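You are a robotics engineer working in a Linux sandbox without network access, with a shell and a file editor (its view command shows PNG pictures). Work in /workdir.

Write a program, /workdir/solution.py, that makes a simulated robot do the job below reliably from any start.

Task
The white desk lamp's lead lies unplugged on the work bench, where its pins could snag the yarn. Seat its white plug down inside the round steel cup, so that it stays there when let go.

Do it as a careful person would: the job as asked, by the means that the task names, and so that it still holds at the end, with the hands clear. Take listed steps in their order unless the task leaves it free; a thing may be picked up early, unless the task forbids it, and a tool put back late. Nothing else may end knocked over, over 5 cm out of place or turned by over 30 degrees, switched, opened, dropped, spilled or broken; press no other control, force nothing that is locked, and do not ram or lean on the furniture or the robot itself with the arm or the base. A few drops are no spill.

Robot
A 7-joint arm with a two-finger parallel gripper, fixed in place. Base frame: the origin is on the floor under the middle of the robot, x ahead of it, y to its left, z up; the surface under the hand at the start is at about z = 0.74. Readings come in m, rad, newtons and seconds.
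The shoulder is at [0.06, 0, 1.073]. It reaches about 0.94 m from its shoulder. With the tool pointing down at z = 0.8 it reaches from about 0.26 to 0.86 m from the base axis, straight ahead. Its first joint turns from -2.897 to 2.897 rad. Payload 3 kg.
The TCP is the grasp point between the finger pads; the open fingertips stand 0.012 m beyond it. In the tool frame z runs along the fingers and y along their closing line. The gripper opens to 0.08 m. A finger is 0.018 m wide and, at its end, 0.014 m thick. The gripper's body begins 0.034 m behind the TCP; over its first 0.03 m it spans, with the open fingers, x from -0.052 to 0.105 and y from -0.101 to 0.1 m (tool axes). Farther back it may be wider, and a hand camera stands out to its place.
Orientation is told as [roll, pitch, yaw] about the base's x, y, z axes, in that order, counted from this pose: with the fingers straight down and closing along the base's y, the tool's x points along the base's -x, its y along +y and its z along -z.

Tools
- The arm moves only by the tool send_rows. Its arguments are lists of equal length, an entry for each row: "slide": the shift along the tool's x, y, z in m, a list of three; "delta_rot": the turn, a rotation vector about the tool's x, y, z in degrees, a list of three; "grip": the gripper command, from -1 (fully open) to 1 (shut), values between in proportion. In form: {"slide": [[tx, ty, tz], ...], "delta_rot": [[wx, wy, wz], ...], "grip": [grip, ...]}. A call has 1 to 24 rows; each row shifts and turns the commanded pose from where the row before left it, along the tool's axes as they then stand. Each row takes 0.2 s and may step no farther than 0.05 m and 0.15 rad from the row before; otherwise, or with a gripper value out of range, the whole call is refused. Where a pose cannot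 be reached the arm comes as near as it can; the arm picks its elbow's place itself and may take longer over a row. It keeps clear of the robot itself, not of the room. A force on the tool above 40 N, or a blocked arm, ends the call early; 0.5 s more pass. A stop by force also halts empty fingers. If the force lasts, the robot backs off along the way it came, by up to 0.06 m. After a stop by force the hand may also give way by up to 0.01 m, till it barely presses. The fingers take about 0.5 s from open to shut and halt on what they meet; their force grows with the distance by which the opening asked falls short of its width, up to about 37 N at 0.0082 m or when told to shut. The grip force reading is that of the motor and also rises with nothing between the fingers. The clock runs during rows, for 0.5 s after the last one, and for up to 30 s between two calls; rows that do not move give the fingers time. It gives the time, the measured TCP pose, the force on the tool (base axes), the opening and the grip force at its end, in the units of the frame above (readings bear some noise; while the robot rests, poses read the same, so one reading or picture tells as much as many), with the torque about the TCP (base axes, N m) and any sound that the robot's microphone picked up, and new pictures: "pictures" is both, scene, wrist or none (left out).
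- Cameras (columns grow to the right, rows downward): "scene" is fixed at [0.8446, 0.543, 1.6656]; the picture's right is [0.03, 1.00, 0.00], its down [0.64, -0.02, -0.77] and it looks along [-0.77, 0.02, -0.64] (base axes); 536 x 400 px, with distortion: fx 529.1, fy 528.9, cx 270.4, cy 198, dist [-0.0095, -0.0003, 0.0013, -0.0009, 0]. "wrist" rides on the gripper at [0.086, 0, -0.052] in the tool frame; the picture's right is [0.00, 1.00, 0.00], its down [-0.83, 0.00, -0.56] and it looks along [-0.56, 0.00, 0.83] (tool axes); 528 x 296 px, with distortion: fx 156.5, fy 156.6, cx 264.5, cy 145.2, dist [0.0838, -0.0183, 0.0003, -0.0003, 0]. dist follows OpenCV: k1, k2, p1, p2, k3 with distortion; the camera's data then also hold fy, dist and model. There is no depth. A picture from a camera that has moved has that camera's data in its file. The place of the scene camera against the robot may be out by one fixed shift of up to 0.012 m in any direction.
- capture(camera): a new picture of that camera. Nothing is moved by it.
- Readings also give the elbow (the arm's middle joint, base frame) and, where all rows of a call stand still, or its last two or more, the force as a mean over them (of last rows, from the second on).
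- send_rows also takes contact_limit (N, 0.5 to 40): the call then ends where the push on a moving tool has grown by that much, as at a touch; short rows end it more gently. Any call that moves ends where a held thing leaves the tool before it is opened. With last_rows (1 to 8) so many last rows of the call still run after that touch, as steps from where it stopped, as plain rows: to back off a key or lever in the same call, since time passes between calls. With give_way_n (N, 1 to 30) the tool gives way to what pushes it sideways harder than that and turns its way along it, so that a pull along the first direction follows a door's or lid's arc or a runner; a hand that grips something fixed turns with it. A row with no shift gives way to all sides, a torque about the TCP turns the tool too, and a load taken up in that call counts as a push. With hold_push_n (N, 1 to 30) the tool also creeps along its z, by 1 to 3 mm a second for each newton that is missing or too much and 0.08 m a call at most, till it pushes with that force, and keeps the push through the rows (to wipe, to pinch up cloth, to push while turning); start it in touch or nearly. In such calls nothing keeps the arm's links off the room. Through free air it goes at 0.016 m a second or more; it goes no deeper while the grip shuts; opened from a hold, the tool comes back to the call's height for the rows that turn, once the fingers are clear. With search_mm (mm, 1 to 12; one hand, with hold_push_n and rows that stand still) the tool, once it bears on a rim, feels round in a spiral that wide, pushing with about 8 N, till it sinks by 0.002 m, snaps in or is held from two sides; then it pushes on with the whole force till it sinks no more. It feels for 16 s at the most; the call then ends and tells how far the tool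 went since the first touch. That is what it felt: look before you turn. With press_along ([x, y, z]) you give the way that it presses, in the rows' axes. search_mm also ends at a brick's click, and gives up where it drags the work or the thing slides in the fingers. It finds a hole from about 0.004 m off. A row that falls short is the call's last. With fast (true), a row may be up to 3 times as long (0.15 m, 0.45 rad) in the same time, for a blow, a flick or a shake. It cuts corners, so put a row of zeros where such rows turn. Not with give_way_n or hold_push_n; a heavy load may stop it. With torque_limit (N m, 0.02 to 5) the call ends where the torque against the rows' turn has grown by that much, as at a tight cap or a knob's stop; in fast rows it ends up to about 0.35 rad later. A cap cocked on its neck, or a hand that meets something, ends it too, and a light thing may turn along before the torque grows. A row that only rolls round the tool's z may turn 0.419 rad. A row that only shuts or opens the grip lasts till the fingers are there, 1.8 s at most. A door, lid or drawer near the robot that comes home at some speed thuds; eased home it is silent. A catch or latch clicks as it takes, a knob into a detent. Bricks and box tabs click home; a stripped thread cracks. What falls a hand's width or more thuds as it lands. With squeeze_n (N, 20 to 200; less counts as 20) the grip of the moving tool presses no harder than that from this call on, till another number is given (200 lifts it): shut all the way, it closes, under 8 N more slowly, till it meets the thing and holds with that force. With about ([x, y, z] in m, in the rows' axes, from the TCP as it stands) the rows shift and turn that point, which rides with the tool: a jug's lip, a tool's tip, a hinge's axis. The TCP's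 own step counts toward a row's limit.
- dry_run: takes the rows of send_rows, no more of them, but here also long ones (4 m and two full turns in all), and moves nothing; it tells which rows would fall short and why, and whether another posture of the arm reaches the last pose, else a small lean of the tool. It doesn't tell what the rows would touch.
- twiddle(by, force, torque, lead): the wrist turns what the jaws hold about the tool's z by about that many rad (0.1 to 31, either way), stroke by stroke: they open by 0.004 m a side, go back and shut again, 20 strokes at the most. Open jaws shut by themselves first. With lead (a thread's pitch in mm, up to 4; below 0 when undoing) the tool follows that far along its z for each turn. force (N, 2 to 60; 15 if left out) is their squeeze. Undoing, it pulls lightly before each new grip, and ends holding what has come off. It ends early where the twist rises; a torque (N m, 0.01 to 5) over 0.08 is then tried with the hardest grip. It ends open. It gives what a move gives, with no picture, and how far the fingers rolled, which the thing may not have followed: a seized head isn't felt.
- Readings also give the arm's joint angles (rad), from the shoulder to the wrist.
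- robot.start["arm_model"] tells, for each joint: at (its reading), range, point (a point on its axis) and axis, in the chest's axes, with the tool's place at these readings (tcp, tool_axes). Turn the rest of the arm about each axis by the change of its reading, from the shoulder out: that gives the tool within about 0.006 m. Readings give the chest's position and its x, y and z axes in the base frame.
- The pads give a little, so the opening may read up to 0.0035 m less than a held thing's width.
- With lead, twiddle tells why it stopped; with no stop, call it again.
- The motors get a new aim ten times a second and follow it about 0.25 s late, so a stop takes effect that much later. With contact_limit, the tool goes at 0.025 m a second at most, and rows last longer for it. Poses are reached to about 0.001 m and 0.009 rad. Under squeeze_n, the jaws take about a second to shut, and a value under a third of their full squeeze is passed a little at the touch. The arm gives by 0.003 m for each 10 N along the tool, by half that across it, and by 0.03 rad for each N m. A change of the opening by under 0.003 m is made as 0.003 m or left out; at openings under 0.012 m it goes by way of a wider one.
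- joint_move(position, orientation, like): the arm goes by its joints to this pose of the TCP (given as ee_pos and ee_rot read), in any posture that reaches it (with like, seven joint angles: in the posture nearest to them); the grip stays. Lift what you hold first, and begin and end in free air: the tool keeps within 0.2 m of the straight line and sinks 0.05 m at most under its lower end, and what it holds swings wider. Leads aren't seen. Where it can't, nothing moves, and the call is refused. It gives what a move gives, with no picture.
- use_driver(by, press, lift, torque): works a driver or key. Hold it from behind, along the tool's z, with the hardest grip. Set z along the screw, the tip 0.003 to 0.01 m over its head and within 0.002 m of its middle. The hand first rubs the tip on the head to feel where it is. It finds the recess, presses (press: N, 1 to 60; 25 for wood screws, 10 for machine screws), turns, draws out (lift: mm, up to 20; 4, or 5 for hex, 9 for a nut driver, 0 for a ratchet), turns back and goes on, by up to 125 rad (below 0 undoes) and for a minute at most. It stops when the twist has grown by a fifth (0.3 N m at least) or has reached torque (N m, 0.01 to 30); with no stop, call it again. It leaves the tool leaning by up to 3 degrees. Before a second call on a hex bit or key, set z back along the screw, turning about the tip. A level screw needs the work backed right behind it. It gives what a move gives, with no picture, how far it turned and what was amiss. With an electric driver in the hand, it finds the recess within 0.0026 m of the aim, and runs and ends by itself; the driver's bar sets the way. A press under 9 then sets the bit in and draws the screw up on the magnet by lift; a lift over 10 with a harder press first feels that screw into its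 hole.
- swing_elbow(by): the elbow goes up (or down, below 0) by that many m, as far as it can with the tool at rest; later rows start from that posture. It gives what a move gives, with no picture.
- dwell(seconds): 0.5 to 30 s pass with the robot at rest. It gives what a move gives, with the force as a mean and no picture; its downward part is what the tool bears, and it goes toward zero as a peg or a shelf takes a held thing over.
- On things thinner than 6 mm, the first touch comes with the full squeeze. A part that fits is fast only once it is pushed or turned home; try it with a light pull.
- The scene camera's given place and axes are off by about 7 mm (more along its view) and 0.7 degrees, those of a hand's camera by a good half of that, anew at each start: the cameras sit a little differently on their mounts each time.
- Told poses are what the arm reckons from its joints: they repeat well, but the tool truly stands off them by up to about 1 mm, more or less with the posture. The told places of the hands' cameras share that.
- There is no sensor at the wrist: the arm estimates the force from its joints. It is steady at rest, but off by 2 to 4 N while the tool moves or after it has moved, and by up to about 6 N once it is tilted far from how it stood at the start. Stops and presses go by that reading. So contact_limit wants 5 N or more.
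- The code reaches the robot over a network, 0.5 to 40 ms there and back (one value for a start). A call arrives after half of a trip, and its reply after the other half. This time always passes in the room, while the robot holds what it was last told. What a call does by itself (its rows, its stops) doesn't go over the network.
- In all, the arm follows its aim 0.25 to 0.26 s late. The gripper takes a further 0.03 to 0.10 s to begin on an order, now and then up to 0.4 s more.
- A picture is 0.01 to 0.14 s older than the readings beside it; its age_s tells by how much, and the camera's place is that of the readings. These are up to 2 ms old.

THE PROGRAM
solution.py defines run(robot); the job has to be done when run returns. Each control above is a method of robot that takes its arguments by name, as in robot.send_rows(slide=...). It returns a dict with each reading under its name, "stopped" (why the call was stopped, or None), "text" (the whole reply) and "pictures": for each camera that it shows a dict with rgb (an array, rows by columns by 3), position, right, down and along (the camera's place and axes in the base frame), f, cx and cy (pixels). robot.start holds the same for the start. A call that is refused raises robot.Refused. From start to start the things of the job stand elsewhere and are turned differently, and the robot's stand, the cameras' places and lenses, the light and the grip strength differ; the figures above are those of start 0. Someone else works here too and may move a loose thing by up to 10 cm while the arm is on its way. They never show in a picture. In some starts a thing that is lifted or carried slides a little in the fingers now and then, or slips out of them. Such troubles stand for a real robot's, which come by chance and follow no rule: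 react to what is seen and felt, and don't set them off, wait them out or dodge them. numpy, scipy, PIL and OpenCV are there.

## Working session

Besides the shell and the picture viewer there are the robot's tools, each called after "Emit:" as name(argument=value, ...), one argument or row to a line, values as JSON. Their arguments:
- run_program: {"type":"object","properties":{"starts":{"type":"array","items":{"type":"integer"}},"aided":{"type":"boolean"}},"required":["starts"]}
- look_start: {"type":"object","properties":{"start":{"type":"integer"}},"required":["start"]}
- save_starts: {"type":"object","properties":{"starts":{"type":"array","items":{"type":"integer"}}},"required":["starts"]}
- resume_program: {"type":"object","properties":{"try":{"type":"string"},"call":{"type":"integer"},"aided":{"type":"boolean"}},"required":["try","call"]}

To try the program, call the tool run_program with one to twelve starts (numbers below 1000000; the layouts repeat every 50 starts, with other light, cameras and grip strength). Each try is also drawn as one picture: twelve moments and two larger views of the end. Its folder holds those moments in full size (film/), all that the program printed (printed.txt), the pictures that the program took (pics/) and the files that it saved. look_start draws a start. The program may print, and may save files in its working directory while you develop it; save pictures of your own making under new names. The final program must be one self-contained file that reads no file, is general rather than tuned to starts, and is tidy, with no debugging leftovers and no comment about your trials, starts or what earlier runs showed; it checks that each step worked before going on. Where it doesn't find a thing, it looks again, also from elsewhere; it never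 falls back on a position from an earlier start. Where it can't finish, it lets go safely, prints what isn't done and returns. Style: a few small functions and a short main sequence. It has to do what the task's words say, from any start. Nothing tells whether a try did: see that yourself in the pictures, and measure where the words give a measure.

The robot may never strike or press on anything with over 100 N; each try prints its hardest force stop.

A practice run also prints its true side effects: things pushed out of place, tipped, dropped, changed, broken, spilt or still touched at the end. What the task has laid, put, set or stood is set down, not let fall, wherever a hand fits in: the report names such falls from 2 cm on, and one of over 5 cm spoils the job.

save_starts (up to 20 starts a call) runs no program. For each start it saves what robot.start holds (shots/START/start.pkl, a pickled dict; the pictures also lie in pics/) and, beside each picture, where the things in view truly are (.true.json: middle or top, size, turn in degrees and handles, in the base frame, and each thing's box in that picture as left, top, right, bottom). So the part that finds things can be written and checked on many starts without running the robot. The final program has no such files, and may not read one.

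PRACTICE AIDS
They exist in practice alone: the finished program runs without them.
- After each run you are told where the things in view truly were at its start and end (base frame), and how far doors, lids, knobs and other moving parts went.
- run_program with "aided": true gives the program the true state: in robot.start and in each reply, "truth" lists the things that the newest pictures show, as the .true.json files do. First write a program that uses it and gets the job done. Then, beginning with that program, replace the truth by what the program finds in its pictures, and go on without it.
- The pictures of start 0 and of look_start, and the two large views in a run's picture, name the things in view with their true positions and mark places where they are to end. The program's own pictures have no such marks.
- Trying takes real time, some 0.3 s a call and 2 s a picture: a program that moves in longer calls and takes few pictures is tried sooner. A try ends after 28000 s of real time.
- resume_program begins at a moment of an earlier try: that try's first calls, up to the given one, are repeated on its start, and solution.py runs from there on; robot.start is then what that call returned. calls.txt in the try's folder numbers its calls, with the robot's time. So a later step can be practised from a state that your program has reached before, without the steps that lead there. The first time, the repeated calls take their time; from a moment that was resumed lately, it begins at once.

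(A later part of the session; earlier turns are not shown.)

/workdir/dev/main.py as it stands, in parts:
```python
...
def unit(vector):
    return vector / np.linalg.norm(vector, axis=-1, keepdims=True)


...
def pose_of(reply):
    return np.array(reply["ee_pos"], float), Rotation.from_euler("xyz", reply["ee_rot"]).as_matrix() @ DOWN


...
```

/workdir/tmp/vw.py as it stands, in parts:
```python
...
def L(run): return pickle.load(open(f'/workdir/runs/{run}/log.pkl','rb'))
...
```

```bash
cd /workdir && cat dev/main.py
```

```text
"""Seat the desk lamp's plug in the steel cup.

The plug and the fingers do not fit into the cup together, so the hand pinches
the lead just behind the plug and lowers the plug in on it.
"""
from collections import namedtuple

import cv2
import numpy as np
from scipy import ndimage
from scipy.spatial.transform import Rotation

UP = np.array([0.0, 0.0, 1.0])
FLAT = np.array([1.0, 1.0, 0.0])
DOWN = np.diag([-1.0, 1.0, -1.0])  # the tool's axes at ee_rot = 0

# The robot (m, rad).
SHOULDER = np.array([0.06, 0.0, 0.0])
CAMERA = np.array([0.086, 0.0, -0.052])
FINGERTIP = np.array([[9, 49.4, 9.3], [9, 38.6, 9], [0, 37.9, 7],  # outline of an open black tip, tool frame
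                      [-9, 40.6, -5.2], [-9, 49, -5.4], [9, 49.6, -5.6]]) / 1000
ROUND_THE_MAST = [  # postures that bring the forearm from behind the robot's mast to its front
    [2.0, -1.0, 0.9, 2.3, 0.8, 1.6, 1.8], [2.3, -1.2, 0.6, 2.5, 0.6, 1.8, 1.8],
    [2.6, -1.3, 0.3, 2.6, 0.3, 1.85, 1.8], [2.8, -1.4, 0.1, 2.6, 0.1, 1.94, 1.8],
    [2.6, -1.5, 0, 2.6, 0, 2.04, 1.8], [2.2, -1.5, 0, 2.6, 0, 2.04, 1.5],
    [1.8, -1.5, 0, 2.6, 0, 2.04, 1.0], [1.3, -1.5, 0, 2.6, 0, 2.04, 0.5],
    [1.3, -1.0, 0, 2.6, 0, 1.54, 0], [1.3, -0.4, 0, 2.3, 0, 1.24, 0]]
LEAN = -0.21  # keeps the wrist clear of the lamp's shade
OPEN = 0.08

# The things (m).
BENCH = 0.74
RIM = BENCH + 0.115
MOUTH = 0.033  # the cup's inner radius
HOLD_AT = 0.094  # along the lead, from the middle of the plug
HANG = (0.0165, 0.072)  # the held plug's middle: to the camera's side of the TCP, and under it
PLUG_FOOT = 0.029  # from the hanging plug's middle down to its lowest corner
PINS = 0.013  # the pins need room: the body goes in so far off the cup's middle
HAND_ROOM = 0.17  # from the pinch to the cup's middle

Plug = namedtuple("Plug", "middle hold heading lamp")


class Trouble(Exception):
    """A step did not work."""


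# ---------------------------------------------------------------- geometry

def unit(vector):
    return vector / np.linalg.norm(vector, axis=-1, keepdims=True)


def level(angle):
    return np.stack([np.cos(angle), np.sin(angle), np.zeros_like(angle)], -1)


def bearing(vector):
    return np.arctan2(vector[1], vector[0])


def apart(a, b):
    return np.linalg.norm((a - b) * FLAT, axis=-1)


def at_height(point, height):
    return point * FLAT + height * UP


def inward(point):
    """The level direction from a point to the robot."""
    return unit((SHOULDER - point) * FLAT)


def hand_axes(camera_side, lean=LEAN):
    """The tool's axes with the fingers down and the camera on the given side."""
    x = unit(camera_side * FLAT)
    return np.column_stack([x, np.cross(x, UP), -UP]) @ Rotation.from_rotvec([0, lean, 0]).as_matrix()


def pose_of(reply):
    return np.array(reply["ee_pos"], float), Rotation.from_euler("xyz", reply["ee_rot"]).as_matrix() @ DOWN


def level_grid(middle, reach, pitch, height):
    ticks = np.arange(-reach, reach, pitch)
    return np.stack(np.broadcast_arrays(middle[0] + ticks, middle[1] + ticks[:, None], height), -1)


def rings(radii, count=36):
    return np.multiply.outer(radii, level(np.arange(count) * 2 * np.pi / count)).reshape(-1, 3)


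def climb(score, start, spans, rounds):
    """The best point and its score, from ever finer grids along the rows of spans."""
    steps = np.stack(np.meshgrid(*[np.linspace(-1, 1, 11)] * len(spans)), -1).reshape(-1, len(spans)) @ spans
    for shrink in 3.0 ** np.arange(rounds):
        trials = start + steps / shrink
        scores = score(trials)
        start = trials[np.argmax(scores)]
    return start, scores.max()


# ---------------------------------------------------------------- seeing

class View:
    """A picture whose layers can be read at points of the base frame."""

    def __init__(self, shot, shift=0.0):
        self.eye = np.array(shot["position"], float) + shift
        self.axes = np.array([shot["right"], shot["down"], shot["along"]], float)
        self.focal = np.array([shot["f"], shot["fy"]])
        self.middle = np.array([shot["cx"], shot["cy"]])
        self.dist = shot["dist"]
        red, green, blue = np.log(cv2.GaussianBlur(np.float32(shot["rgb"]), (0, 0), 0.6) + 8).transpose(2, 0, 1)
        self.light, self.warmth, self.tint = (red + green + blue) / 3, red - blue, green - (red + blue) / 2

    def read(self, layer, points, outside=0.0):
        local = (points - self.eye) @ self.axes.T
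        xy = local[..., :2] / np.maximum(local[..., 2:], 1e-3)
        r2 = np.minimum((xy ** 2).sum(-1, keepdims=True), 4.0)
        uv = xy * (1 + self.dist[0] * r2 + self.dist[1] * r2 ** 2) * self.focal + self.middle
        return ndimage.map_coordinates(layer, [uv[..., 1], uv[..., 0]], order=1, cval=outside)

    def wood_and_white(self, near):
        """Layers for bare wood and for white plastic, judged against the bench near a point."""
        points = level_grid(near, 0.3, 0.01, BENCH)
        light, warmth, tint = (self.read(layer, points) for layer in (self.light, self.warmth, self.tint))
        bench = (tint > 0.035) & (warmth > 0.4) & (warmth < 1.0) & (light > 4.2)
        light, warmth = (np.median(light[bench]), np.median(warmth[bench])) if bench.sum() > 20 else (4.7, 0.7)
        paler, lighter = warmth - self.warmth, self.light - light
        wood = (abs(paler) < 0.16) & (self.tint > 0.025) & (lighter > -1.0)
        white = np.clip(paler / 0.48, 0, 1) * (paler < 0.85) * np.clip(2 + lighter / 0.3, 0, 1)
        return np.float32(wood), np.float32(white)


def mount_error(replies):
    """How far the hand's camera sits off its told place (tool frame), from the open fingertips."""
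    sides = np.roll(FINGERTIP, -1, 0) - FINGERTIP
    edge = (FINGERTIP + np.linspace(0.15, 0.85, 5)[:, None, None] * sides).reshape(-1, 3)
    out = unit(np.cross(np.tile(sides, (5, 1)), edge - CAMERA))
    out *= 0.0012 * np.sign(np.sum(out * (edge - FINGERTIP.mean(0)), -1, keepdims=True))
    edge, out = (np.vstack([one, one * [1, -1, 1]]) for one in (edge, out))
    looks = [(View(reply["pictures"]["wrist"]), *pose_of(reply)) for reply in replies]

    def contrast(shifts):
        points = np.stack([edge + out, edge - out])[:, None] - shifts[:, None]
        lights = np.array([view.read(view.light, tcp + points @ axes.T) for view, tcp, axes in looks])
        return np.tanh(lights[:, 0] - lights[:, 1]).mean((0, 2))

    return climb(contrast, np.zeros(3), 0.011 * np.eye(3), 3)[0]


def find_cup(view, near, reach):
    """The middle of the cup's rim: a dark disc of the mouth's size over wood. None if it is not seen."""
    def contrast(middles, gap, count):
        inner, outer = (view.read(view.light, middles[:, None] + rings(MOUTH + d, count), np.nan) for d in (-gap, gap))
        return np.nan_to_num(np.tanh(outer - inner) * (inner < np.log(90))).mean(-1)

    wood, _ = view.wood_and_white(near)
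    grid = level_grid(near, reach, 0.005, RIM).reshape(-1, 3)
    rough = contrast(grid, 0.007, 24)
    best, best_score = None, 0.36
    while rough.max() > 0.5:
        peak = grid[np.argmax(rough)]
        rough[apart(grid, peak) < 0.04] = 0
        middle, score = climb(lambda m: contrast(m, 0.002, 60), peak, 0.008 * np.eye(3)[:2], 3)
        on_bench = view.read(wood, at_height(middle, BENCH) + rings([0.05, 0.08, 0.11])).mean()
        if score > best_score and on_bench > 0.25:
            best, best_score = middle, score
    return best


def trace_lead(view, white, plug):
    """Beam search for the thin white line that leaves the plug: its lengths, its points, how clear it is."""
    step = 0.006
    lengths = np.arange(0.022, 0.146, step)
    heading = np.arange(90) * np.pi / 45
    paths, score = (plug + lengths[0] * level(heading))[:, None], np.zeros(len(heading))
    for length in lengths[1:]:
        turns = np.linspace(-0.35, 0.35, 9) * (0.1 if length < 0.036 else 1.0)  # the sleeve is stiff
        parent, turn = np.repeat(np.arange(len(paths)), len(turns)), np.tile(turns, len(paths))
        heading = heading[parent] + turn
        height = BENCH + np.interp(length, [0, 0.035, 0.085], [0.026, 0.017, 0.0035])
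        point = at_height(paths[parent, -1] + step * level(heading), height)
        across = np.multiply.outer([-0.008, -0.0015, 0.0015, 0.008], level(heading + np.pi / 2))
        score = score[parent] + [-0.5, 0.5, 0.5, -0.5] @ view.read(white, point + across) - 0.8 * turn ** 2
        order = np.argsort(-score)
        cells = np.round(np.column_stack([point[:, :2] / 0.0012, heading / 0.1]))[order]
        keep = order[np.sort(np.unique(cells, axis=0, return_index=True)[1])[:300]]
        paths = np.concatenate([paths[parent], point[:, None]], 1)[keep]
        heading, score = heading[keep], score[keep]
    return lengths, paths[0], score[0] / (len(lengths) - 1)


def find_plug(view, near, reach):
    """The lying plug: a small white block on wood that has a lead. None if it is not seen."""
    wood, white = view.wood_and_white(near)
    pitch = 0.002
    grid = level_grid(near, reach, pitch, BENCH + 0.026)
    thicker_than_lead = cv2.getStructuringElement(cv2.MORPH_ELLIPSE, (13, 13))
    blobs, count = ndimage.label(ndimage.binary_opening(view.read(white, grid) > 0.6, thicker_than_lead))
    best, best_score = None, 0.14
    for points in (grid[blobs == label] for label in range(1, count + 1)):
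        middle = points.mean(0)
        bare = view.read(wood, at_height(middle, BENCH + 0.01) + rings([0.045, 0.06])).mean()
        if 0.0007 < len(points) * pitch ** 2 < 0.004 and bare > 0.55:
            lengths, lead, clearness = trace_lead(view, white, middle)
            if clearness * bare ** 2 > best_score:
                k = np.argmin(abs(lengths - HOLD_AT))
                best = Plug(middle, lead[k], unit(lead[k - 3] - lead[k + 2]), lead[-1] + 0.2 * unit(lead[-1] - lead[-4]))
                best_score = clearness * bare ** 2
    return best


def find_hanging_plug(view, tcp, axes):
    """The middle of the plug's body as it hangs under the fingers. None if it is not there."""
    expected = tcp + HANG[0] * unit(axes[:, 0] * FLAT) - HANG[1] * UP
    plane = np.array([axes[:, 1], np.cross(unit(expected - view.eye), axes[:, 1])])
    _, white = view.wood_and_white(tcp)
    ring = rings(1.0, 48)[:, :2]
    outline = ring / np.linalg.norm(ring / [0.0145, 0.022], 3, axis=1, keepdims=True)

    def fit(poses):
        turned = np.einsum("nij,kj->nki", Rotation.from_rotvec(poses * UP).as_matrix()[:, :2, :2], outline)
        core, inner, outer = (expected + (poses[:, None, :2] + size * turned) @ plane for size in (0.45, 0.85, 1.15))
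        edge = np.tanh(2 * (view.read(view.light, inner) - view.read(view.light, outer)))
        return ((edge + view.read(white, inner) - view.read(white, outer)) / 2 + view.read(white, core) - 1).mean(-1)

    pose, score = climb(fit, np.array([0.01, 0.0, 0.0]), np.diag([0.025, 0.025, 0.5]), 4)
    return expected + pose[:2] @ plane if score > 0.2 else None


def lead_ends_in_cup(view, cup):
    """Seen from above: the lead crosses the rim once and runs inward, and no plug sits in the mouth."""
    _, white = view.wood_and_white(cup)
    pale = view.read(white, cup + rings([0.014, 0.02, 0.026], 72)).reshape(3, -1) > 0.5
    crossings = np.sum(pale[2] & ~np.roll(pale[2], 1))
    return crossings == 1 and pale.any(1).all() and pale.mean() < 0.35


def free_spot(view, cup, plug):
    """Bare wood near the cup, on the robot's side, where the cup leaves the hand room at the plug."""
    wood, _ = view.wood_and_white(cup)
    spots = level_grid(cup, 0.3, 0.01, BENCH).reshape(-1, 3)
    bare = view.read(wood, spots[:, None] + rings([0.015, 0.035, 0.05], 20)).mean(-1) > 0.95
    spots = spots[bare & (apart(spots, plug.middle) > HAND_ROOM + 0.06) & (apart(spots, plug.hold) > HAND_ROOM + 0.012)]
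    if not len(spots):
        raise Trouble("there is no free spot for the cup")
    return at_height(spots[np.argmin(apart(spots, cup) + apart(spots, SHOULDER) * 0.6)], RIM)


# ---------------------------------------------------------------- moving

class Arm:
    """The robot, moved in the base frame. A move that fails raises Trouble."""

    def __init__(self, robot):
        self.robot, self.reply = robot, robot.start
        self.grip, self.mount = -1.0, np.zeros(3)

    def pose(self):
        return pose_of(self.reply)

    def rows(self, slides, turn=(0, 0, 0), **options):
        self.reply = self.robot.send_rows(slide=np.array(slides).tolist(), grip=[self.grip] * len(slides),
                                          delta_rot=[np.degrees(turn).tolist()] * len(slides), **options)

    def move(self, goal, axes=None, step=0.03, **options):
        here, now = self.pose()
        turn = Rotation.from_matrix(now.T @ (now if axes is None else axes)).as_rotvec()
        count = int(max(np.linalg.norm(goal - here) / step, np.linalg.norm(turn) / 0.12)) + 1
        slides = Rotation.from_rotvec(np.outer(np.arange(count) / count, -turn)).apply(now.T @ (goal - here) / count)
        for first in range(0, count, 24):
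            self.rows(slides[first:first + 24], turn / count, **options)
            if self.reply["stopped"]:
                raise Trouble(self.reply["stopped"])
        if np.linalg.norm(self.pose()[0] - goal) > 0.006:
            raise Trouble("the arm does not reach its goal")

    def touch_down(self, height):
        """Creeps straight down to a height, or till something is touched."""
        here, axes = self.pose()
        count = min(24, int((here[2] - height) / 0.0012) + 1)
        if count > 0:
            self.rows([axes.T @ UP * (height - here[2]) / count] * count, contact_limit=6)

    def rise(self, height):
        here = self.pose()[0]
        if here[2] < height:
            self.move(at_height(here, height), step=0.012)

    def jaws(self, width, **options):
        self.grip = 1 - 2 * width / OPEN
        self.rows([[0, 0, 0]], **options)
        return self.reply["grip_width"]

    def look(self, camera="wrist"):
        self.rows([[0, 0, 0]], pictures=camera)
        return View(self.reply["pictures"][camera], self.pose()[1] @ self.mount if camera == "wrist" else 0.0)

    def swing(self, goal, axes, posture):
        self.reply = self.robot.joint_move(position=goal.tolist(), like=[float(angle) for angle in posture],
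                                           orientation=Rotation.from_matrix(axes @ DOWN).as_euler("xyz").tolist())
        if self.reply["stopped"]:
            raise Trouble(self.reply["stopped"])

    def pose_at(self, posture):
        model = self.robot.start["arm_model"]
        tcp, axes = np.array(model["tcp"], float), np.array(model["tool_axes"], float).T
        for axis, point, reading, angle in list(zip(model["axis"], model["point"], model["at"], posture))[::-1]:
            turn = Rotation.from_rotvec(unit(np.array(axis, float)) * (angle - reading)).as_matrix()
            tcp, axes = point + turn @ (tcp - point), turn @ axes
        return tcp + self.robot.start["chest position"], axes


# ---------------------------------------------------------------- the steps

def viewpoint(focus, aside):
    """A pose from which the hand's camera overlooks a place, swung aside round the robot."""
    reach = np.clip(apart(focus, SHOULDER) - 0.3, 0.36, 0.46)
    tcp = SHOULDER + reach * level(min(bearing(focus - SHOULDER) + aside, 1.95)) + (BENCH + 0.34) * UP
    return tcp, hand_axes(tcp - focus + 0.1 * inward(focus))


def rough_place(view):
    """Where to look for the plug, going by the scene camera."""
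    aim = view.eye + view.axes[2] * (BENCH - view.eye[2]) / view.axes[2, 2]
    cup = find_cup(view, aim, 0.8)
    place = aim if cup is None else cup
    plug = find_plug(view, place, 0.6)
    return place if plug is None else plug.middle


def get_ready(arm, focus):
    """Brings the arm to the work, round the mast if need be, and calibrates the hand's camera."""
    tcp, axes = viewpoint(focus, 0.0)
    posture = [bearing(tcp - SHOULDER), 0.3, 0, 1.8, 0, 1.05, 0]
    try:
        arm.swing(tcp, axes, posture)
    except arm.robot.Refused:
        for between in [np.add(arm.reply["joint angles"], [0.9, 0, 0, 0, 0, 0, 0])] + ROUND_THE_MAST:
            arm.swing(*arm.pose_at(between), between)
        arm.swing(tcp, axes, posture)
    arm.look()
    arm.mount = mount_error([arm.robot.start, arm.reply])


def survey(arm, focus):
    """Looks from several sides till cup and plug are found; also gives the last view."""
    cup = plug = None
    arm.rise(RIM + 0.07)
    for aside in (0.0, -0.4, 0.35, -0.7, 0.15):
        arm.move(*viewpoint(focus, aside))
        view = arm.look()
        cup = find_cup(view, focus, 0.6) if cup is None else cup
        plug = plug or find_plug(view, focus, 0.5)
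        if cup is not None and plug:
            return cup, plug, view
        focus = plug.middle if plug else focus
    raise Trouble("the cup is not seen" if cup is None else "the plug is not seen")


def look_at_cup(arm, cup):
    """Finds the cup again from above it, within a hand's breadth of where it was."""
    for back, height in ((0.03, 0.11), (0.08, 0.17)):
        arm.move(cup + back * inward(cup) + height * UP, hand_axes(inward(cup)))
        found = find_cup(arm.look(), cup, 0.14)
        if found is not None:
            return found
    raise Trouble("the cup is not seen")


def shift_cup(arm, cup, spot):
    """Carries the cup just clear of the bench and sets it down on the spot."""
    arm.jaws(OPEN)
    cup = look_at_cup(arm, cup)
    arm.move(cup + 0.012 * inward(cup) + 0.035 * UP, hand_axes(inward(cup)))
    cup = find_cup(arm.look(), cup, 0.015)
    if cup is None:
        raise Trouble("the cup has been moved")
    grasp = RIM - 0.015
    try:
        arm.move(at_height(cup, grasp), step=0.005, contact_limit=8)
        if abs(arm.jaws(0, squeeze_n=20) - 0.069) > 0.006:
            raise Trouble("the cup is not in the jaws")
        arm.move(at_height(cup, grasp + 0.008))
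        arm.move(at_height(spot, grasp + 0.008), step=0.008)
    finally:
        arm.touch_down(max(grasp, arm.pose()[0][2] - 0.009))
        arm.jaws(OPEN, squeeze_n=200)
        arm.rise(RIM + 0.04)
    cup = look_at_cup(arm, spot)
    if apart(cup, spot) > 0.02:
        raise Trouble("the cup did not arrive")
    return cup


def way_to_lead(plug):
    """Points from the air on the robot's side, under the lamp's shade, down to just over the lead."""
    stages = ((0.085, 0.235), (0.015, 0.125), (0.0, 0.07), (0.0, 0.021))
    return [at_height(plug.hold + back * inward(plug.hold), BENCH + height) for back, height in stages]


def look_at_plug(arm, plug):
    """Finds the plug again from close by, till it is where it was expected."""
    for _ in range(3):
        arm.move(way_to_lead(plug)[0] - 0.02 * UP, hand_axes(plug.heading))
        expected, plug = plug, find_plug(arm.look(), plug.middle, 0.16)
        if not plug:
            break
        if apart(plug.hold, expected.hold) < 0.02 and plug.heading @ expected.heading > 0.9:
            return plug
    raise Trouble("the plug is not seen from close by")


def pick_up(arm, plug):
    """Pinches the lead behind the plug and lifts the plug on it."""
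    way = way_to_lead(plug)
    arm.jaws(0.026)
    for point in way[1:]:
        arm.move(point, hand_axes(plug.heading), step=0.015)
    arm.touch_down(BENCH + 0.011)
    if arm.pose()[0][2] > BENCH + 0.018:
        raise Trouble("the fingers did not get down beside the lead")
    arm.move(arm.pose()[0] + 0.001 * UP)
    if not 0.003 < arm.jaws(0) < 0.009:
        raise Trouble("the lead is not in the jaws")
    for point in way[-2::-1]:
        arm.move(point, step=0.012)


def aim_plug(arm, cup, nudge):
    """Brings the hanging plug just over the cup's mouth; gives the cup's and the plug's places."""
    for clearance in (0.02, 0.006, 0.004, 0.004, 0.004):
        view = arm.look()
        tcp, axes = arm.pose()
        plug, seen = find_hanging_plug(view, tcp, axes), find_cup(view, cup, 0.14)
        if plug is None or seen is None:
            raise Trouble("the plug is not seen under the fingers" if plug is None else "the cup is not seen")
        cup = seen
        shift = cup + PINS * axes[:, 1] + nudge + (PLUG_FOOT + clearance) * UP - plug
        if apart(shift, 0) > 0.012:
            shift[2] = max(shift[2], 0.0)
        arm.move(tcp + shift, step=0.006)
        if np.linalg.norm(shift) < 0.005 and clearance < 0.005:
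            break
    return cup, plug + shift


def lower_plug(arm, cup, plug):
    """Lowers the plug in steps. Gives None once it is inside, or the way it pushes the rim aside."""
    start = arm.pose()[0]
    for depth in (0.014, 0.026, 0.038, 0.05):
        arm.move(start - depth * UP, step=0.004)
        view = arm.look()
        rim = find_cup(view, cup, 0.04)
        if rim is None:
            raise Trouble("the cup's rim is not seen")
        if apart(rim, cup) > 0.006:
            return unit(rim - cup)
    arm.move(at_height(start, max(RIM + 0.017, BENCH + 0.053 + start[2] - plug[2])), step=0.004)
    return None


def put_into_cup(arm, cup, lamp):
    """Carries the hanging plug to the cup and lowers it in; gives the cup's place."""
    away = unit((cup - lamp) * FLAT)
    arm.move(cup - HANG[0] * away + (HANG[1] + PLUG_FOOT + 0.025) * UP, hand_axes(away), step=0.012)
    nudge = np.zeros(3)
    for _ in range(6):
        cup, plug = aim_plug(arm, cup, nudge)
        above = arm.pose()[0][2] + 0.012
        pushed = lower_plug(arm, cup, plug)
        if pushed is None:
            return cup
        nudge -= 0.0035 * pushed
        arm.rise(above)
    raise Trouble("the plug keeps catching on the rim")


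def lay_back(arm, plug):
    """Lays a plug that is still held back on the bench where it was taken."""
    if arm.grip > 0 and arm.reply["grip_width"] > 0.003:
        way = way_to_lead(plug)
        if apart(arm.pose()[0], plug.hold) > 0.03:
            arm.rise(way[0][2])
            way = way[:]
        else:
            way = way[-1:]
        for point in way:
            arm.move(point, hand_axes(plug.heading), step=0.012)


def check_seated(arm, cup):
    """Looks straight into the cup."""
    for side in (inward(cup), inward(cup) + np.cross(UP, inward(cup))):
        arm.move(cup - 0.05 * unit(side) + 0.085 * UP, hand_axes(side, 0.3))
        view = arm.look()
        rim = find_cup(view, cup, 0.14)
        if rim is not None and lead_ends_in_cup(view, rim):
            return rim
    raise Trouble("the plug is not seen inside the cup")


class Job:
    """What is known so far: where to look, and the cup's own place while it stands aside."""

    def __init__(self, arm):
        self.arm, self.home, self.cup = arm, None, None
        self.focus = rough_place(View(arm.robot.start["pictures"]["scene"]))

    def make_room(self):
        """Finds the plug, and stands the cup aside if the hand needs its place."""
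        for _ in range(3):
            self.cup, plug, view = survey(self.arm, self.focus)
            self.focus = plug.middle
            if apart(self.cup, plug.middle) > HAND_ROOM + 0.03 and apart(self.cup, plug.hold) > HAND_ROOM:
                return plug
            self.home = self.cup if self.home is None else self.home
            self.cup = shift_cup(self.arm, self.cup, free_spot(view, self.cup, plug))
        raise Trouble("the cup stays in the hand's way")

    def seat_plug(self):
        plug = look_at_plug(self.arm, self.make_room())
        try:
            pick_up(self.arm, plug)
            self.cup = put_into_cup(self.arm, self.cup, plug.lamp)
        except Trouble:
            lay_back(self.arm, plug)
            raise
        finally:
            self.arm.jaws(0.022)
            self.arm.rise(RIM + 0.03)
        self.arm.rise(RIM + 0.07)
        self.cup = check_seated(self.arm, self.cup)

    def return_cup(self):
        if self.home is not None:
            self.cup = shift_cup(self.arm, self.cup, self.home)


def persist(robot, step, tries):
    """Runs a step till it works."""
    for _ in range(tries):
        try:
            step()
            return True
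        except (Trouble, robot.Refused) as trouble:
            print("Trouble:", trouble)
    return False


def run(robot):
    arm = Arm(robot)
    job = Job(arm)
    if not persist(robot, lambda: get_ready(arm, job.focus), 1):
        print("Not done: the arm did not get to the bench; the plug has not been touched.")
        return
    seated = persist(robot, job.seat_plug, 5)
    if not persist(robot, job.return_cup, 3):
        print("Not done: the cup is not back in its place.")
    persist(robot, lambda: arm.rise(RIM + 0.1), 1)
    print("The plug is seated in the cup." if seated else "Not done: the plug is not in the cup.")
```

```bash
cd /workdir && cat dev/debug.py && cat lib.py && cat tmp/vw.py && cat mont.py && ls runs | tail -20
```

```text
# ---- development logging
import pickle as _pk, sys as _sys
_LOG=[]; _T={}
def _things(r):
    if 'truth' not in r: return {}
    t=r['truth']; t=t['things'] if isinstance(t,dict) else t
    return {x['name']+('' if 'centre' in x else ' floor'):x for x in t}
def _note(tag,r,mount):
    T=_things(r); _T.clear()
    if 'desk lamp plug' in T: _T['plug']=np.array(T['desk lamp plug']['centre'])
    if 'steel cup' in T: _T['cup']=np.array(T['steel cup']['centre'])
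    elif 'steel cup floor' in T: _T['cup']=np.array(T['steel cup floor']['top'])
    _LOG.append(dict(tag=tag,pictures=r['pictures'],ee_pos=r['ee_pos'],ee_rot=r['ee_rot'],grip_width=r['grip_width'],truth=T,mount=mount))
    p=T.get('desk lamp plug',{});c=T.get('steel cup',{})
    print('#%d %s t=%s tcp'%(len(_LOG)-1,tag,r['time_s']),r['ee_pos'],'plug',p.get('centre'),p.get('tilt'),'cup',_T.get('cup'),c.get('tilt'))
_look=Arm.look
def _l(self,camera='wrist'):
    v=_look(self,camera); _note(_sys._getframe(1).f_code.co_name,self.reply,self.mount); return v
Arm.look=_l
def _wrap(name,key,get=lambda r:r):
    f=globals()[name]
    def g(*a,**k):
        r=f(*a,**k)
        if r is None: print('    ',name,None)
        elif key in _T: print('    ',name,'err mm',np.round((get(r)-_T[key])*1000,1)[:2 if key=='cup' else 3])
        else: print('    ',name,np.round(get(r),4))
        return r
    globals()[name]=g
_wrap('find_cup','cup'); _wrap('find_plug','plug',lambda r:r.middle); _wrap('find_hanging_plug','plug')
_run=run
def run(robot):
    _note('start',robot.start,np.zeros(3))
    try: _run(robot)
    finally:
        _pk.dump(_LOG,open('log.pkl','wb')); print('\n'*0+'.'*1400)
import pickle,json,numpy as np,cv2
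np.set_printoptions(precision=4,suppress=True,linewidth=160)
def load(i): return pickle.load(open(f'/workdir/shots/{i}/start.pkl','rb'))
def truth(i):
    t={}
    for c in ('wrist','scene'):
        for th in json.load(open(f'/workdir/shots/{i}/pics/000_{c}.true.json'))['things']: t[th['name']]=th
    return t
def pic(path):
    d=json.load(open(path[:-4]+'.json'))
    d={k:(np.array(v,float) if isinstance(v,list) else v) for k,v in d.items()}
    d['rgb']=cv2.imread(path)[...,::-1].copy()
    return d
def proj(c,P):
    P=np.asarray(P,float)-c['position']
    z=P@c['along']; x=P@c['right']/z; y=P@c['down']/z
    k1,k2,p1,p2,k3=c['dist']; r=np.minimum(x*x+y*y,4.0)
    s=1+k1*r+k2*r*r+k3*r**3
    u=x*s+2*p1*x*y+p2*(r+2*x*x); v=y*s+p1*(r+2*y*y)+2*p2*x*y
    o=np.stack([c['f']*u+c['cx'],c['fy']*v+c['cy']],-1)
    o[z<0]=-1e4
    return o
def ray(c,uv):
    K=np.array([[c['f'],0,c['cx']],[0,c['fy'],c['cy']],[0,0,1]])
    n=cv2.undistortPointsIter(np.array(uv,float).reshape(-1,1,2),K,np.array(c['dist'],float),None,None,(3,50,1e-9)).reshape(-1,2)
    d=n[:,:1]*c['right']+n[:,1:]*c['down']+c['along']
    return d/np.linalg.norm(d,axis=1,keepdims=True)
def onz(c,uv,z):
    d=ray(c,uv); return c['position']+d*((z-c['position'][2])/d[:,2:])
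def tri(obs):
    A=np.zeros((3,3));b=np.zeros(3)
    for o,d in obs:
        M=np.eye(3)-np.outer(d,d);A+=M;b+=M@o
    return np.linalg.solve(A,b)
def top(c,x0,x1,y0,y1,z,res):
    X,Y=np.meshgrid(np.arange(x0,x1,res),np.arange(y1,y0,-res))
    uv=proj(c,np.stack([X,Y,X*0+z],-1)).astype(np.float32)
    return cv2.remap(c['rgb'],uv[...,0],uv[...,1],cv2.INTER_CUBIC)
import sys,pickle,cv2,numpy as np,glob
def L(run): return pickle.load(open(f'/workdir/runs/{run}/log.pkl','rb'))
if __name__=='__main__':
    ims=[]
    for run in sys.argv[1].split(','):
        for e in L(run):
            if e['tag'] in sys.argv[2].split(','):
                im=e['pictures']['wrist']['rgb'][...,::-1].copy(); cv2.putText(im,run[9:]+' '+e['tag'],(3,16),0,.55,(0,255,0),2); ims.append(im)
    c=int(sys.argv[3])
    while len(ims)%c: ims.append(ims[0]*0)
    cv2.imwrite('/workdir/tmp/v.png',np.vstack([np.hstack(ims[i:i+c]) for i in range(0,len(ims),c)]))
import cv2,numpy as np,glob,sys
run=glob.glob(f"/workdir/runs/{sys.argv[1]}"+("" if "_" in sys.argv[1] else "_*"))[0]; cam=sys.argv[2]; cols=int(sys.argv[3]); sc=float(sys.argv[4])
f=sorted(glob.glob(f'{run}/pics/*{cam}.png'))
if len(sys.argv)>5: f=eval('f'+sys.argv[5])
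ims=[]
for x in f:
    im=cv2.imread(x)
    if len(sys.argv)>6:
        a,b,c,d=map(int,sys.argv[6].split(',')); im=im[b:d,a:c]
    im=cv2.resize(im,None,fx=sc,fy=sc,interpolation=cv2.INTER_CUBIC)
    cv2.putText(im,x.split('/')[-1][:3],(3,16),0,.55,(0,255,0),2); ims.append(im)
while len(ims)%cols: ims.append(ims[0]*0)
cv2.imwrite(f'/workdir/tmp/{cam}.png',np.vstack([np.hstack(ims[i:i+cols]) for i in range(0,len(ims),cols)]))
009_start20
010_start12
011_start0
011_start10
011_start14
011_start8
012_start0
012_start14
013_start22
014_start22
015_start13
015_start22
015_start28
015_start4
016_start0
016_start1
016_start15
016_start2
016_start5
016_start6
```

```bash
cd /workdir && cat > tmp/pins.py <<'E'
import sys; sys.path.insert(0,'/workdir/tmp'); sys.path.insert(0,'/workdir/dev')
from vw import L
import numpy as np
import main as M
np.set_printoptions(precision=1,suppress=True)
for run in ['016_start0','016_start1','016_start2','016_start5','016_start6','016_start15']:
    print(run); c0=None
    for e in L(run):
        if e['tag'].startswith('z0') or e['tag'] in('hang','check'):
            T=e['truth']
            tcp,ax=M.pose_of(e)
            p=T.get('desk lamp plug');c=T.get('steel cup')
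            if p is None or c is None: print('  ',e['tag'],list(T)); continue
            if c0 is None: c0=np.array(c['centre'])
            f=M.unit(ax[:,0]*M.FLAT);y=ax[:,1]
            d=np.array(p['centre'])-c0; dc=np.array(c['centre'])-c0
            print('  ',e['tag'],'plug-cup0 f,y',np.array([d@f,d@y])*1000,'z',p['centre'][2],'cup shift',np.array([dc@f,dc@y])*1000,'tilt',c.get('tilt'), 'size',p.get('size'))
E
python3 tmp/pins.py; cat runs/016_start0/printed.txt | head -60
```

```text
016_start0
   hang plug-cup0 f,y [-2.1 -1.2] z 0.917 cup shift [0. 0.] tilt 0 size [0.036, 0.04, 0.043]
   z0.970 plug-cup0 f,y [-0.2 -2.4] z 0.898 cup shift [0. 0.] tilt 0 size [0.036, 0.04, 0.043]
   z0.955 plug-cup0 f,y [0.1 0.7] z 0.883 cup shift [0. 0.] tilt 0 size [0.036, 0.04, 0.043]
   z0.940 plug-cup0 f,y [-0.9  0.8] z 0.867 cup shift [0. 0.] tilt 0 size [0.036, 0.04, 0.043]
   z0.925 plug-cup0 f,y [ 2.5 -4.5] z 0.853 cup shift [0. 0.] tilt 0 size [0.036, 0.04, 0.043]
   z0.910 plug-cup0 f,y [ 1.9 -1.4] z 0.837 cup shift [0. 0.] tilt 0 size [0.036, 0.04, 0.043]
   z0.875 plug-cup0 f,y [ 0.8 -2.1] z 0.802 cup shift [0. 0.] tilt 0 size [0.036, 0.04, 0.043]
   check plug-cup0 f,y [-3.7 -5.6] z 0.79 cup shift [0. 0.] tilt 0 size [0.036, 0.04, 0.043]
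016_start1
   hang plug-cup0 f,y [-4.8 -3.3] z 0.919 cup shift [0. 0.] tilt 0 size [0.036, 0.04, 0.043]
   z0.970 plug-cup0 f,y [ 0.8 -1.2] z 0.899 cup shift [0. 0.] tilt 0 size [0.036, 0.04, 0.043]
   z0.955 plug-cup0 f,y [-0.2 -1. ] z 0.882 cup shift [0. 0.] tilt 0 size [0.036, 0.04, 0.043]
   z0.940 plug-cup0 f,y [0.2 1. ] z 0.869 cup shift [0. 0.] tilt 0 size [0.036, 0.04, 0.043]
   z0.925 plug-cup0 f,y [-3. 14.] z 0.857 cup shift [-2.4  7.7] tilt 8 size [0.036, 0.04, 0.043]
   z0.910 plug-cup0 f,y [ 0.1 -4.1] z 0.838 cup shift [-0.7 -2.9] tilt 0 size [0.036, 0.04, 0.043]
   z0.875 plug-cup0 f,y [ 0.1 -4.1] z 0.803 cup shift [-0.7 -2.9] tilt 0 size [0.036, 0.04, 0.043]
   check plug-cup0 f,y [-2.5 -6.6] z 0.789 cup shift [-0.6 -2.9] tilt 0 size [0.036, 0.04, 0.043]
016_start2
   hang plug-cup0 f,y [-4.3 -3.2] z 0.919 cup shift [0. 0.] tilt 0 size [0.036, 0.04, 0.043]
   z0.970 plug-cup0 f,y [ 0.8 -2.5] z 0.898 cup shift [0. 0.] tilt 0 size [0.036, 0.04, 0.043]
   z0.955 plug-cup0 f,y [ 1.  -0.4] z 0.885 cup shift [0. 0.] tilt 0 size [0.036, 0.04, 0.043]
   z0.940 plug-cup0 f,y [0.2 1.7] z 0.868 cup shift [0. 0.] tilt 0 size [0.036, 0.04, 0.043]
   z0.925 plug-cup0 f,y [ 2.  -0.4] z 0.853 cup shift [0. 0.] tilt 0 size [0.036, 0.04, 0.043]
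   z0.910 plug-cup0 f,y [ 0.9 -1.2] z 0.838 cup shift [0. 0.] tilt 0 size [0.036, 0.04, 0.043]
   z0.875 plug-cup0 f,y [ 0.8 -2.1] z 0.804 cup shift [0. 0.] tilt 0 size [0.036, 0.04, 0.043]
   check plug-cup0 f,y [-3.5 -5.7] z 0.789 cup shift [0. 0.] tilt 0 size [0.036, 0.04, 0.043]
016_start5
   hang plug-cup0 f,y [-4.3 -3.1] z 0.918 cup shift [0. 0.] tilt 0 size [0.036, 0.04, 0.043]
   z0.970 plug-cup0 f,y [ 0.7 -3.5] z 0.899 cup shift [0. 0.] tilt 0 size [0.036, 0.04, 0.043]
   z0.955 plug-cup0 f,y [ 0.  -0.3] z 0.884 cup shift [0. 0.] tilt 0 size [0.036, 0.04, 0.043]
   z0.940 plug-cup0 f,y [ 0.  -0.3] z 0.868 cup shift [0. 0.] tilt 0 size [0.036, 0.04, 0.043]
   z0.925 plug-cup0 f,y [-3.9 12.2] z 0.857 cup shift [-3.4  6.3] tilt 8 size [0.036, 0.04, 0.043]
   z0.910 plug-cup0 f,y [-2.1 -1. ] z 0.839 cup shift [-2.9  1.3] tilt 0 size [0.036, 0.04, 0.043]
   z0.875 plug-cup0 f,y [-2.2 -1.8] z 0.803 cup shift [-2.9  1.3] tilt 0 size [0.036, 0.04, 0.043]
   check plug-cup0 f,y [-6.6 -5.4] z 0.789 cup shift [-2.9  1.3] tilt 0 size [0.036, 0.04, 0.043]
016_start6
   hang plug-cup0 f,y [-3.9 -2.1] z 0.918 cup shift [0. 0.] tilt 0 size [0.036, 0.04, 0.043]
   z0.970 plug-cup0 f,y [ 0.  -0.5] z 0.899 cup shift [0. 0.] tilt 0 size [0.036, 0.04, 0.043]
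   z0.955 plug-cup0 f,y [-1.  -0.7] z 0.883 cup shift [0. 0.] tilt 0 size [0.036, 0.04, 0.043]
   z0.940 plug-cup0 f,y [-1.  -0.6] z 0.868 cup shift [0. 0.] tilt 0 size [0.036, 0.04, 0.043]
   z0.925 plug-cup0 f,y [-4.1 13.6] z 0.857 cup shift [-2.6  7.8] tilt 8 size [0.036, 0.04, 0.043]
   z0.910 plug-cup0 f,y [-0.8 -2.1] z 0.838 cup shift [0. 0.] tilt 0 size [0.036, 0.04, 0.043]
   z0.875 plug-cup0 f,y [ 0.2 -2. ] z 0.803 cup shift [0. 0.] tilt 0 size [0.036, 0.04, 0.043]
   check plug-cup0 f,y [-3.6 -5.3] z 0.787 cup shift [0. 0.] tilt 0 size [0.036, 0.04, 0.043]
016_start15
   hang plug-cup0 f,y [-3.8 -2.1] z 0.919 cup shift [0. 0.] tilt 0 size [0.036, 0.04, 0.043]
   z0.970 plug-cup0 f,y [-0.3 -0.9] z 0.899 cup shift [0. 0.] tilt 0 size [0.036, 0.04, 0.043]
   z0.955 plug-cup0 f,y [-0.3 -1.1] z 0.884 cup shift [0. 0.] tilt 0 size [0.036, 0.04, 0.043]
   z0.940 plug-cup0 f,y [-0.6  1.3] z 0.869 cup shift [0. 0.] tilt 0 size [0.036, 0.04, 0.043]
   z0.925 plug-cup0 f,y [-5.4 12.3] z 0.858 cup shift [-4.1  6.6] tilt 7 size [0.036, 0.04, 0.043]
   z0.910 plug-cup0 f,y [ 0.3 -2.3] z 0.838 cup shift [-0.3 -0.9] tilt 0 size [0.036, 0.04, 0.043]
   z0.875 plug-cup0 f,y [ 0.  -3.2] z 0.804 cup shift [-0.3 -1. ] tilt 0 size [0.036, 0.04, 0.043]
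   check plug-cup0 f,y [-3.2 -6.3] z 0.79 cup shift [-0.3 -0.9] tilt 0 size [0.036, 0.04, 0.043]
## start 0.0 plug [0.11, 0.739, 0.761] 1.0 4 cup None None [0.145, 0.645, 0.744]
refused it found no way there; nothing moved
jump [0.10077469 0.41801606 1.12      ] [0.1009, 0.4179, 1.1204] [1.442, -0.546, 0.028, 2.538, 0.021, 0.941, -0.019] None
go [0.1008 0.418  1.12  ] err [ 0.     -0.0002 -0.0006] 0.003 F [1.9, -0.1, -1.3] w 0.0802 q [1.442, -0.546, 0.028, 2.539, 0.023, 0.937, -0.021]
## survey 17.3 plug [0.11, 0.739, 0.761] 1.0 4 cup [0.145, 0.645, 0.798] 0 None
go [0.0965 0.5395 1.001 ] err [0.001  0.0005 0.    ] 0.011 F [0.6, -2.7, -0.9] w 0.0802 q [1.422, -0.016, 0.079, 2.344, 0.002, 0.607, 0.005]
## plug look 19.1 plug [0.11, 0.739, 0.761] 1.0 4 cup [0.145, 0.645, 0.798] 0 None
cup rel plug [ 0.0366352  -0.09337485  0.037     ] dist hold 0.042376419388485645
jaws 0.0802 0.0 [0.4, -3.1, -1.6] None
go [0.1372 0.5855 0.97  ] err [-0.0002  0.0009  0.0006] 0.005 F [0.0, -0.6, -2.5] w 0.0802 q [1.384, 0.168, 0.058, 2.201, -0.023, 0.562, 0.014]
## park look 21.0 plug [0.11, 0.739, 0.761] 1.0 4 cup [0.145, 0.645, 0.798] 0 None
go [0.1437 0.6351 0.885 ] err [-0.0002 -0.0008 -0.0001] 0.004 F [0.6, -2.8, -0.4] w 0.0802 q [1.419, 0.445, 0.021, 2.04, -0.026, 0.445, 0.019]
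## park near 22.3 plug [0.11, 0.739, 0.761] 1.0 4 cup [0.145, 0.645, 0.798] 0 None
go [0.145 0.645 0.84 ] err [0.0003 0.0003 0.0004] 0.005 F [0.7, -2.2, -0.8] w 0.0802 q [1.407, 0.562, 0.031, 1.984, -0.026, 0.384, 0.016]
jaws 0.068 18.2 [0.1, -2.5, -1.2] None
go [0.145 0.645 0.844] err [ 0.0001 -0.0004 -0.0007] 0.0 F [1.5, -0.2, -3.4] w 0.068 q [1.405, 0.555, 0.033, 1.99, -0.026, 0.389, 0.016]
go [0.0863 0.5244 0.844 ] err [-0.0003 -0.0002  0.0004] 0.001 F [1.7, 0.8, -2.7] w 0.068 q [1.496, 0.297, 0.017, 2.449, -0.077, 0.185, 0.147]
## park moved 30.7 plug [0.11, 0.734, 0.761] 2.0 15 cup [0.086, 0.524, 0.802] 0 None
go [0.0863 0.5244 0.84  ] err [-0.0003 -0.0003  0.0002] 0.002 F [0.6, -0.5, -0.5] w 0.068 q [1.496, 0.309, 0.016, 2.447, -0.079, 0.178, 0.148]
jaws 0.0798 0.0 [0.3, -0.2, 0.1] None
go [0.0849 0.5145 0.885 ] err [ 0.0006 -0.0003 -0.0007] 0.001 F [2.4, 0.4, -2.9] w 0.0798 q [1.477, 0.169, 0.04, 2.491, -0.061, 0.272, 0.134]
go [0.0784 0.4649 0.97  ] err [-0.0009 -0.0004  0.    ] 0.003 F [-0.4, -0.4, -2.1] w 0.0798 q [1.471, -0.169, 0.066, 2.623, -0.026, 0.48, 0.119]
## park after 35.1 plug [0.11, 0.734, 0.761] 2.0 15 cup [0.086, 0.524, 0.798] 0 None
go [0.1447 0.6074 0.954 ] err [-0.      0.0002 -0.0003] 0.01 F [2.3, -0.7, -1.7] w 0.0798 q [1.499, 0.276, -0.045, 2.066, -0.222, 0.67, 0.946]
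## hover 37.1 plug [0.11, 0.734, 0.761] 2.0 15 cup [0.086, 0.524, 0.798] 0 None
jaws 0.0262 0.1 [3.6, 0.1, -0.6] None
go [0.1461 0.6874 0.804 ] err [-0.0008  0.0004  0.0012] 0.008 F [0.1, 0.3, -1.7] w 0.0262 q [1.496, 0.749, -0.038, 1.724, -0.241, 0.538, 0.986]
## near 39.9 plug [0.11, 0.734, 0.761] 2.0 15 cup [0.086, 0.524, 0.798] 0 None
STOP stopped in row 12: the force on the tool changed by as much as was asked; the commanded pose now lies on the row's line, as far along as the tool got
go [0.1461 0.6874 0.749 ] err [0.0008 0.0006 0.0055] 0.001 F [1.7, -2.6, 1.2] w 0.0258 q [1.497, 0.859, -0.047, 1.682, -0.25, 0.469, 1.002]
go [0.1469 0.688  0.7555] err [-0.0002 -0.0001  0.    ] 0.001 F [1.5, -1.8, -2.2] w 0.0262 q [1.499, 0.857, -0.047, 1.682, -0.25, 0.471, 1.004]
jaws 0.0049 37.4 [1.6, -1.4, -2.2] None
## pinched 44.8 plug [0.11, 0.739, 0.761] 0.0 15 cup [0.086, 0.524, 0.798] 0 None
go [0.1359 0.6775 0.804 ] err [-0.0003  0.0011 -0.0003] 0.004 F [1.6, 4.5, -3.0] w 0.0049 q [1.51, 0.726, -0.04, 1.775, -0.251, 0.508, 1.007]
go [0.1151 0.6279 0.914 ] err [ 0.0005 -0.0005 -0.0001] 0.009 F [1.8, 4.6, -5.2] w 0.0049 q [1.524, 0.386, -0.021, 2.014, -0.253, 0.618, 1.021]
go [0.1145 0.5979 0.994 ] err [ 0.0001  0.0001 -0.0002] 0.0 F [3.0, 1.8, -4.7] w 0.0049 q [1.506, 0.182, 0.002, 2.084, -0.227, 0.752, 0.986]
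## lifted 51.2 plug [0.096, 0.593, 0.922] 52.0 80 cup [0.086, 0.524, 0.798] 0 [0.086, 0.524, 0.744]
go [0.0883 0.5439 0.99  ] err [-0.0004 -0.0003 -0.0001] 0.006 F [3.2, 1.6, -3.5] w 0.0049 q [1.429, 0.01, 0.093, 2.351, -0.035, 0.569, 0.089]
jaws 0.0049 37.1 [3.2, 1.4, -3.7] None
## hang 54.8 plug [0.087, 0.526, 0.917] 103.0 87 cup [0.086, 0.524, 0.798] 0 [0.086, 0.524, 0.744]
go [0.0934 0.541  0.97  ] err [-0.0001 -0.0001  0.0004] 0.0 F [1.2, -0.8, 0.0] w 0.0049 q [1.421, 0.04, 0.091, 2.372, -0.037, 0.518, 0.082]
## z0.970 56.4 plug [0.088, 0.524, 0.898] 99.0 83 cup [0.086, 0.524, 0.798] 0 [0.086, 0.524, 0.744]
go [0.0934 0.541  0.955 ] err [0.0002 0.0001 0.0002] 0.0 F [0.6, 0.6, -0.8] w 0.0049 q [1.417, 0.07, 0.093, 2.382, -0.045, 0.478, 0.089]
## z0.955 57.7 plug [0.085, 0.524, 0.883] 98.0 81 cup [0.086, 0.524, 0.798] 0 [0.086, 0.524, 0.744]
go [0.0934 0.541  0.94  ] err [-0.0001  0.0004 -0.0005] 0.002 F [1.7, -1.9, 0.1] w 0.0049 q [1.415, 0.103, 0.093, 2.389, -0.056, 0.438, 0.096]
## z0.940 59.0 plug [0.085, 0.525, 0.867] 98.0 81 cup [0.086, 0.524, 0.798] 0 None
go [0.0934 0.541  0.925 ] err [ 0.     -0.0006  0.0004] 0.0 F [1.5, -1.5, -1.8] w 0.0046 q [1.414, 0.131, 0.093, 2.396, -0.065, 0.401, 0.103]
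## z0.925 60.2 plug [0.09, 0.521, 0.853] 101.0 85 cup [0.086, 0.524, 0.798] 0 None
go [0.0934 0.541  0.91  ] err [-0.0002 -0.0007 -0.0004] 0.0 F [0.1, -1.0, -1.7] w 0.0046 q [1.414, 0.168, 0.091, 2.4, -0.079, 0.363, 0.113]
## z0.910 61.5 plug [0.087, 0.522, 0.837] 99.0 83 cup [0.086, 0.524, 0.798] 0 None
go [0.0934 0.541  0.875 ] err [-0.0007 -0.0003 -0.0002] 0.0 F [2.3, -0.9, 0.5] w 0.0046 q [1.473, 0.251, 0.031, 2.4, -0.075, 0.279, 0.113]
## z0.875 63.4 plug [0.088, 0.523, 0.802] 99.0 84 cup [0.086, 0.524, 0.798] 0 None
jaws 0.0198 0.0 [2.4, -0.6, 0.6] None
go [0.0934 0.541  0.935 ] err [0.0001 0.0004 0.0004] 0.0 F [0.7, 0.3, -2.7] w 0.0198 q [1.452, 0.112, 0.058, 2.389, -0.049, 0.428, 0.091]
go [0.0917 0.5737 0.935 ] err [ 0.0001  0.0001 -0.001 ] 0.005 F [2.2, -2.1, -1.5] w 0.0198 q [1.438, 0.405, 0.08, 1.836, -0.014, 1.206, 0.066]
## check 67.5 plug [0.092, 0.527, 0.79] 99.0 90 cup [0.086, 0.524, 0.798] 0 None
jaws 0.0802 0.0 [2.5, -0.8, -1.5] None
go [0.083  0.4641 0.97  ] err [ 0.0008  0.0005 -0.0005] 0.006 F [1.6, 1.2, -2.0] w 0.0802 q [1.414, -0.169, 0.112, 2.625, 0.035, 0.469, -0.026]
## back look 70.1 plug [0.092, 0.527, 0.79] 99.0 90 cup [0.086, 0.524, 0.798] 0 None
go [0.0855 0.514  0.885 ] err [-0.0006 -0.0001 -0.0007] 0.007 F [1.1, -1.4, -0.9] w 0.0802 q [1.477, 0.169, 0.044, 2.491, -0.002, 0.274, 0.0]
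```

```bash
cd /workdir && ls runs/016_start0 runs/016_start6 && cat shots/0/pics/000_scene.true.json | head -c 3000; echo; ls runs/016_start0/film
```

```text
runs/016_start0:
calls.txt
film
film.png
log.pkl
pics
printed.txt
solution.py

runs/016_start6:
calls.txt
film
film.png
log.pkl
pics
printed.txt
solution.py
{"time_s": 0.0, "things": [{"name": "desk lamp plug", "centre": [0.11, 0.739, 0.761], "size": [0.036, 0.04, 0.043], "yaw": 1.0, "tilt": 4, "foot_top_z": [0.739, 0.784], "box": [338, 284, 364, 307]}, {"name": "steel cup", "top": [0.145, 0.645, 0.744], "size": [0.045, 0.045], "yaw": -174.0}]}
00_0s.png
01_12s.png
02_17s.png
03_31s.png
04_37s.png
05_43s.png
06_51s.png
07_55s.png
08_66s.png
09_74s.png
10_80s.png
11_84s.png
```

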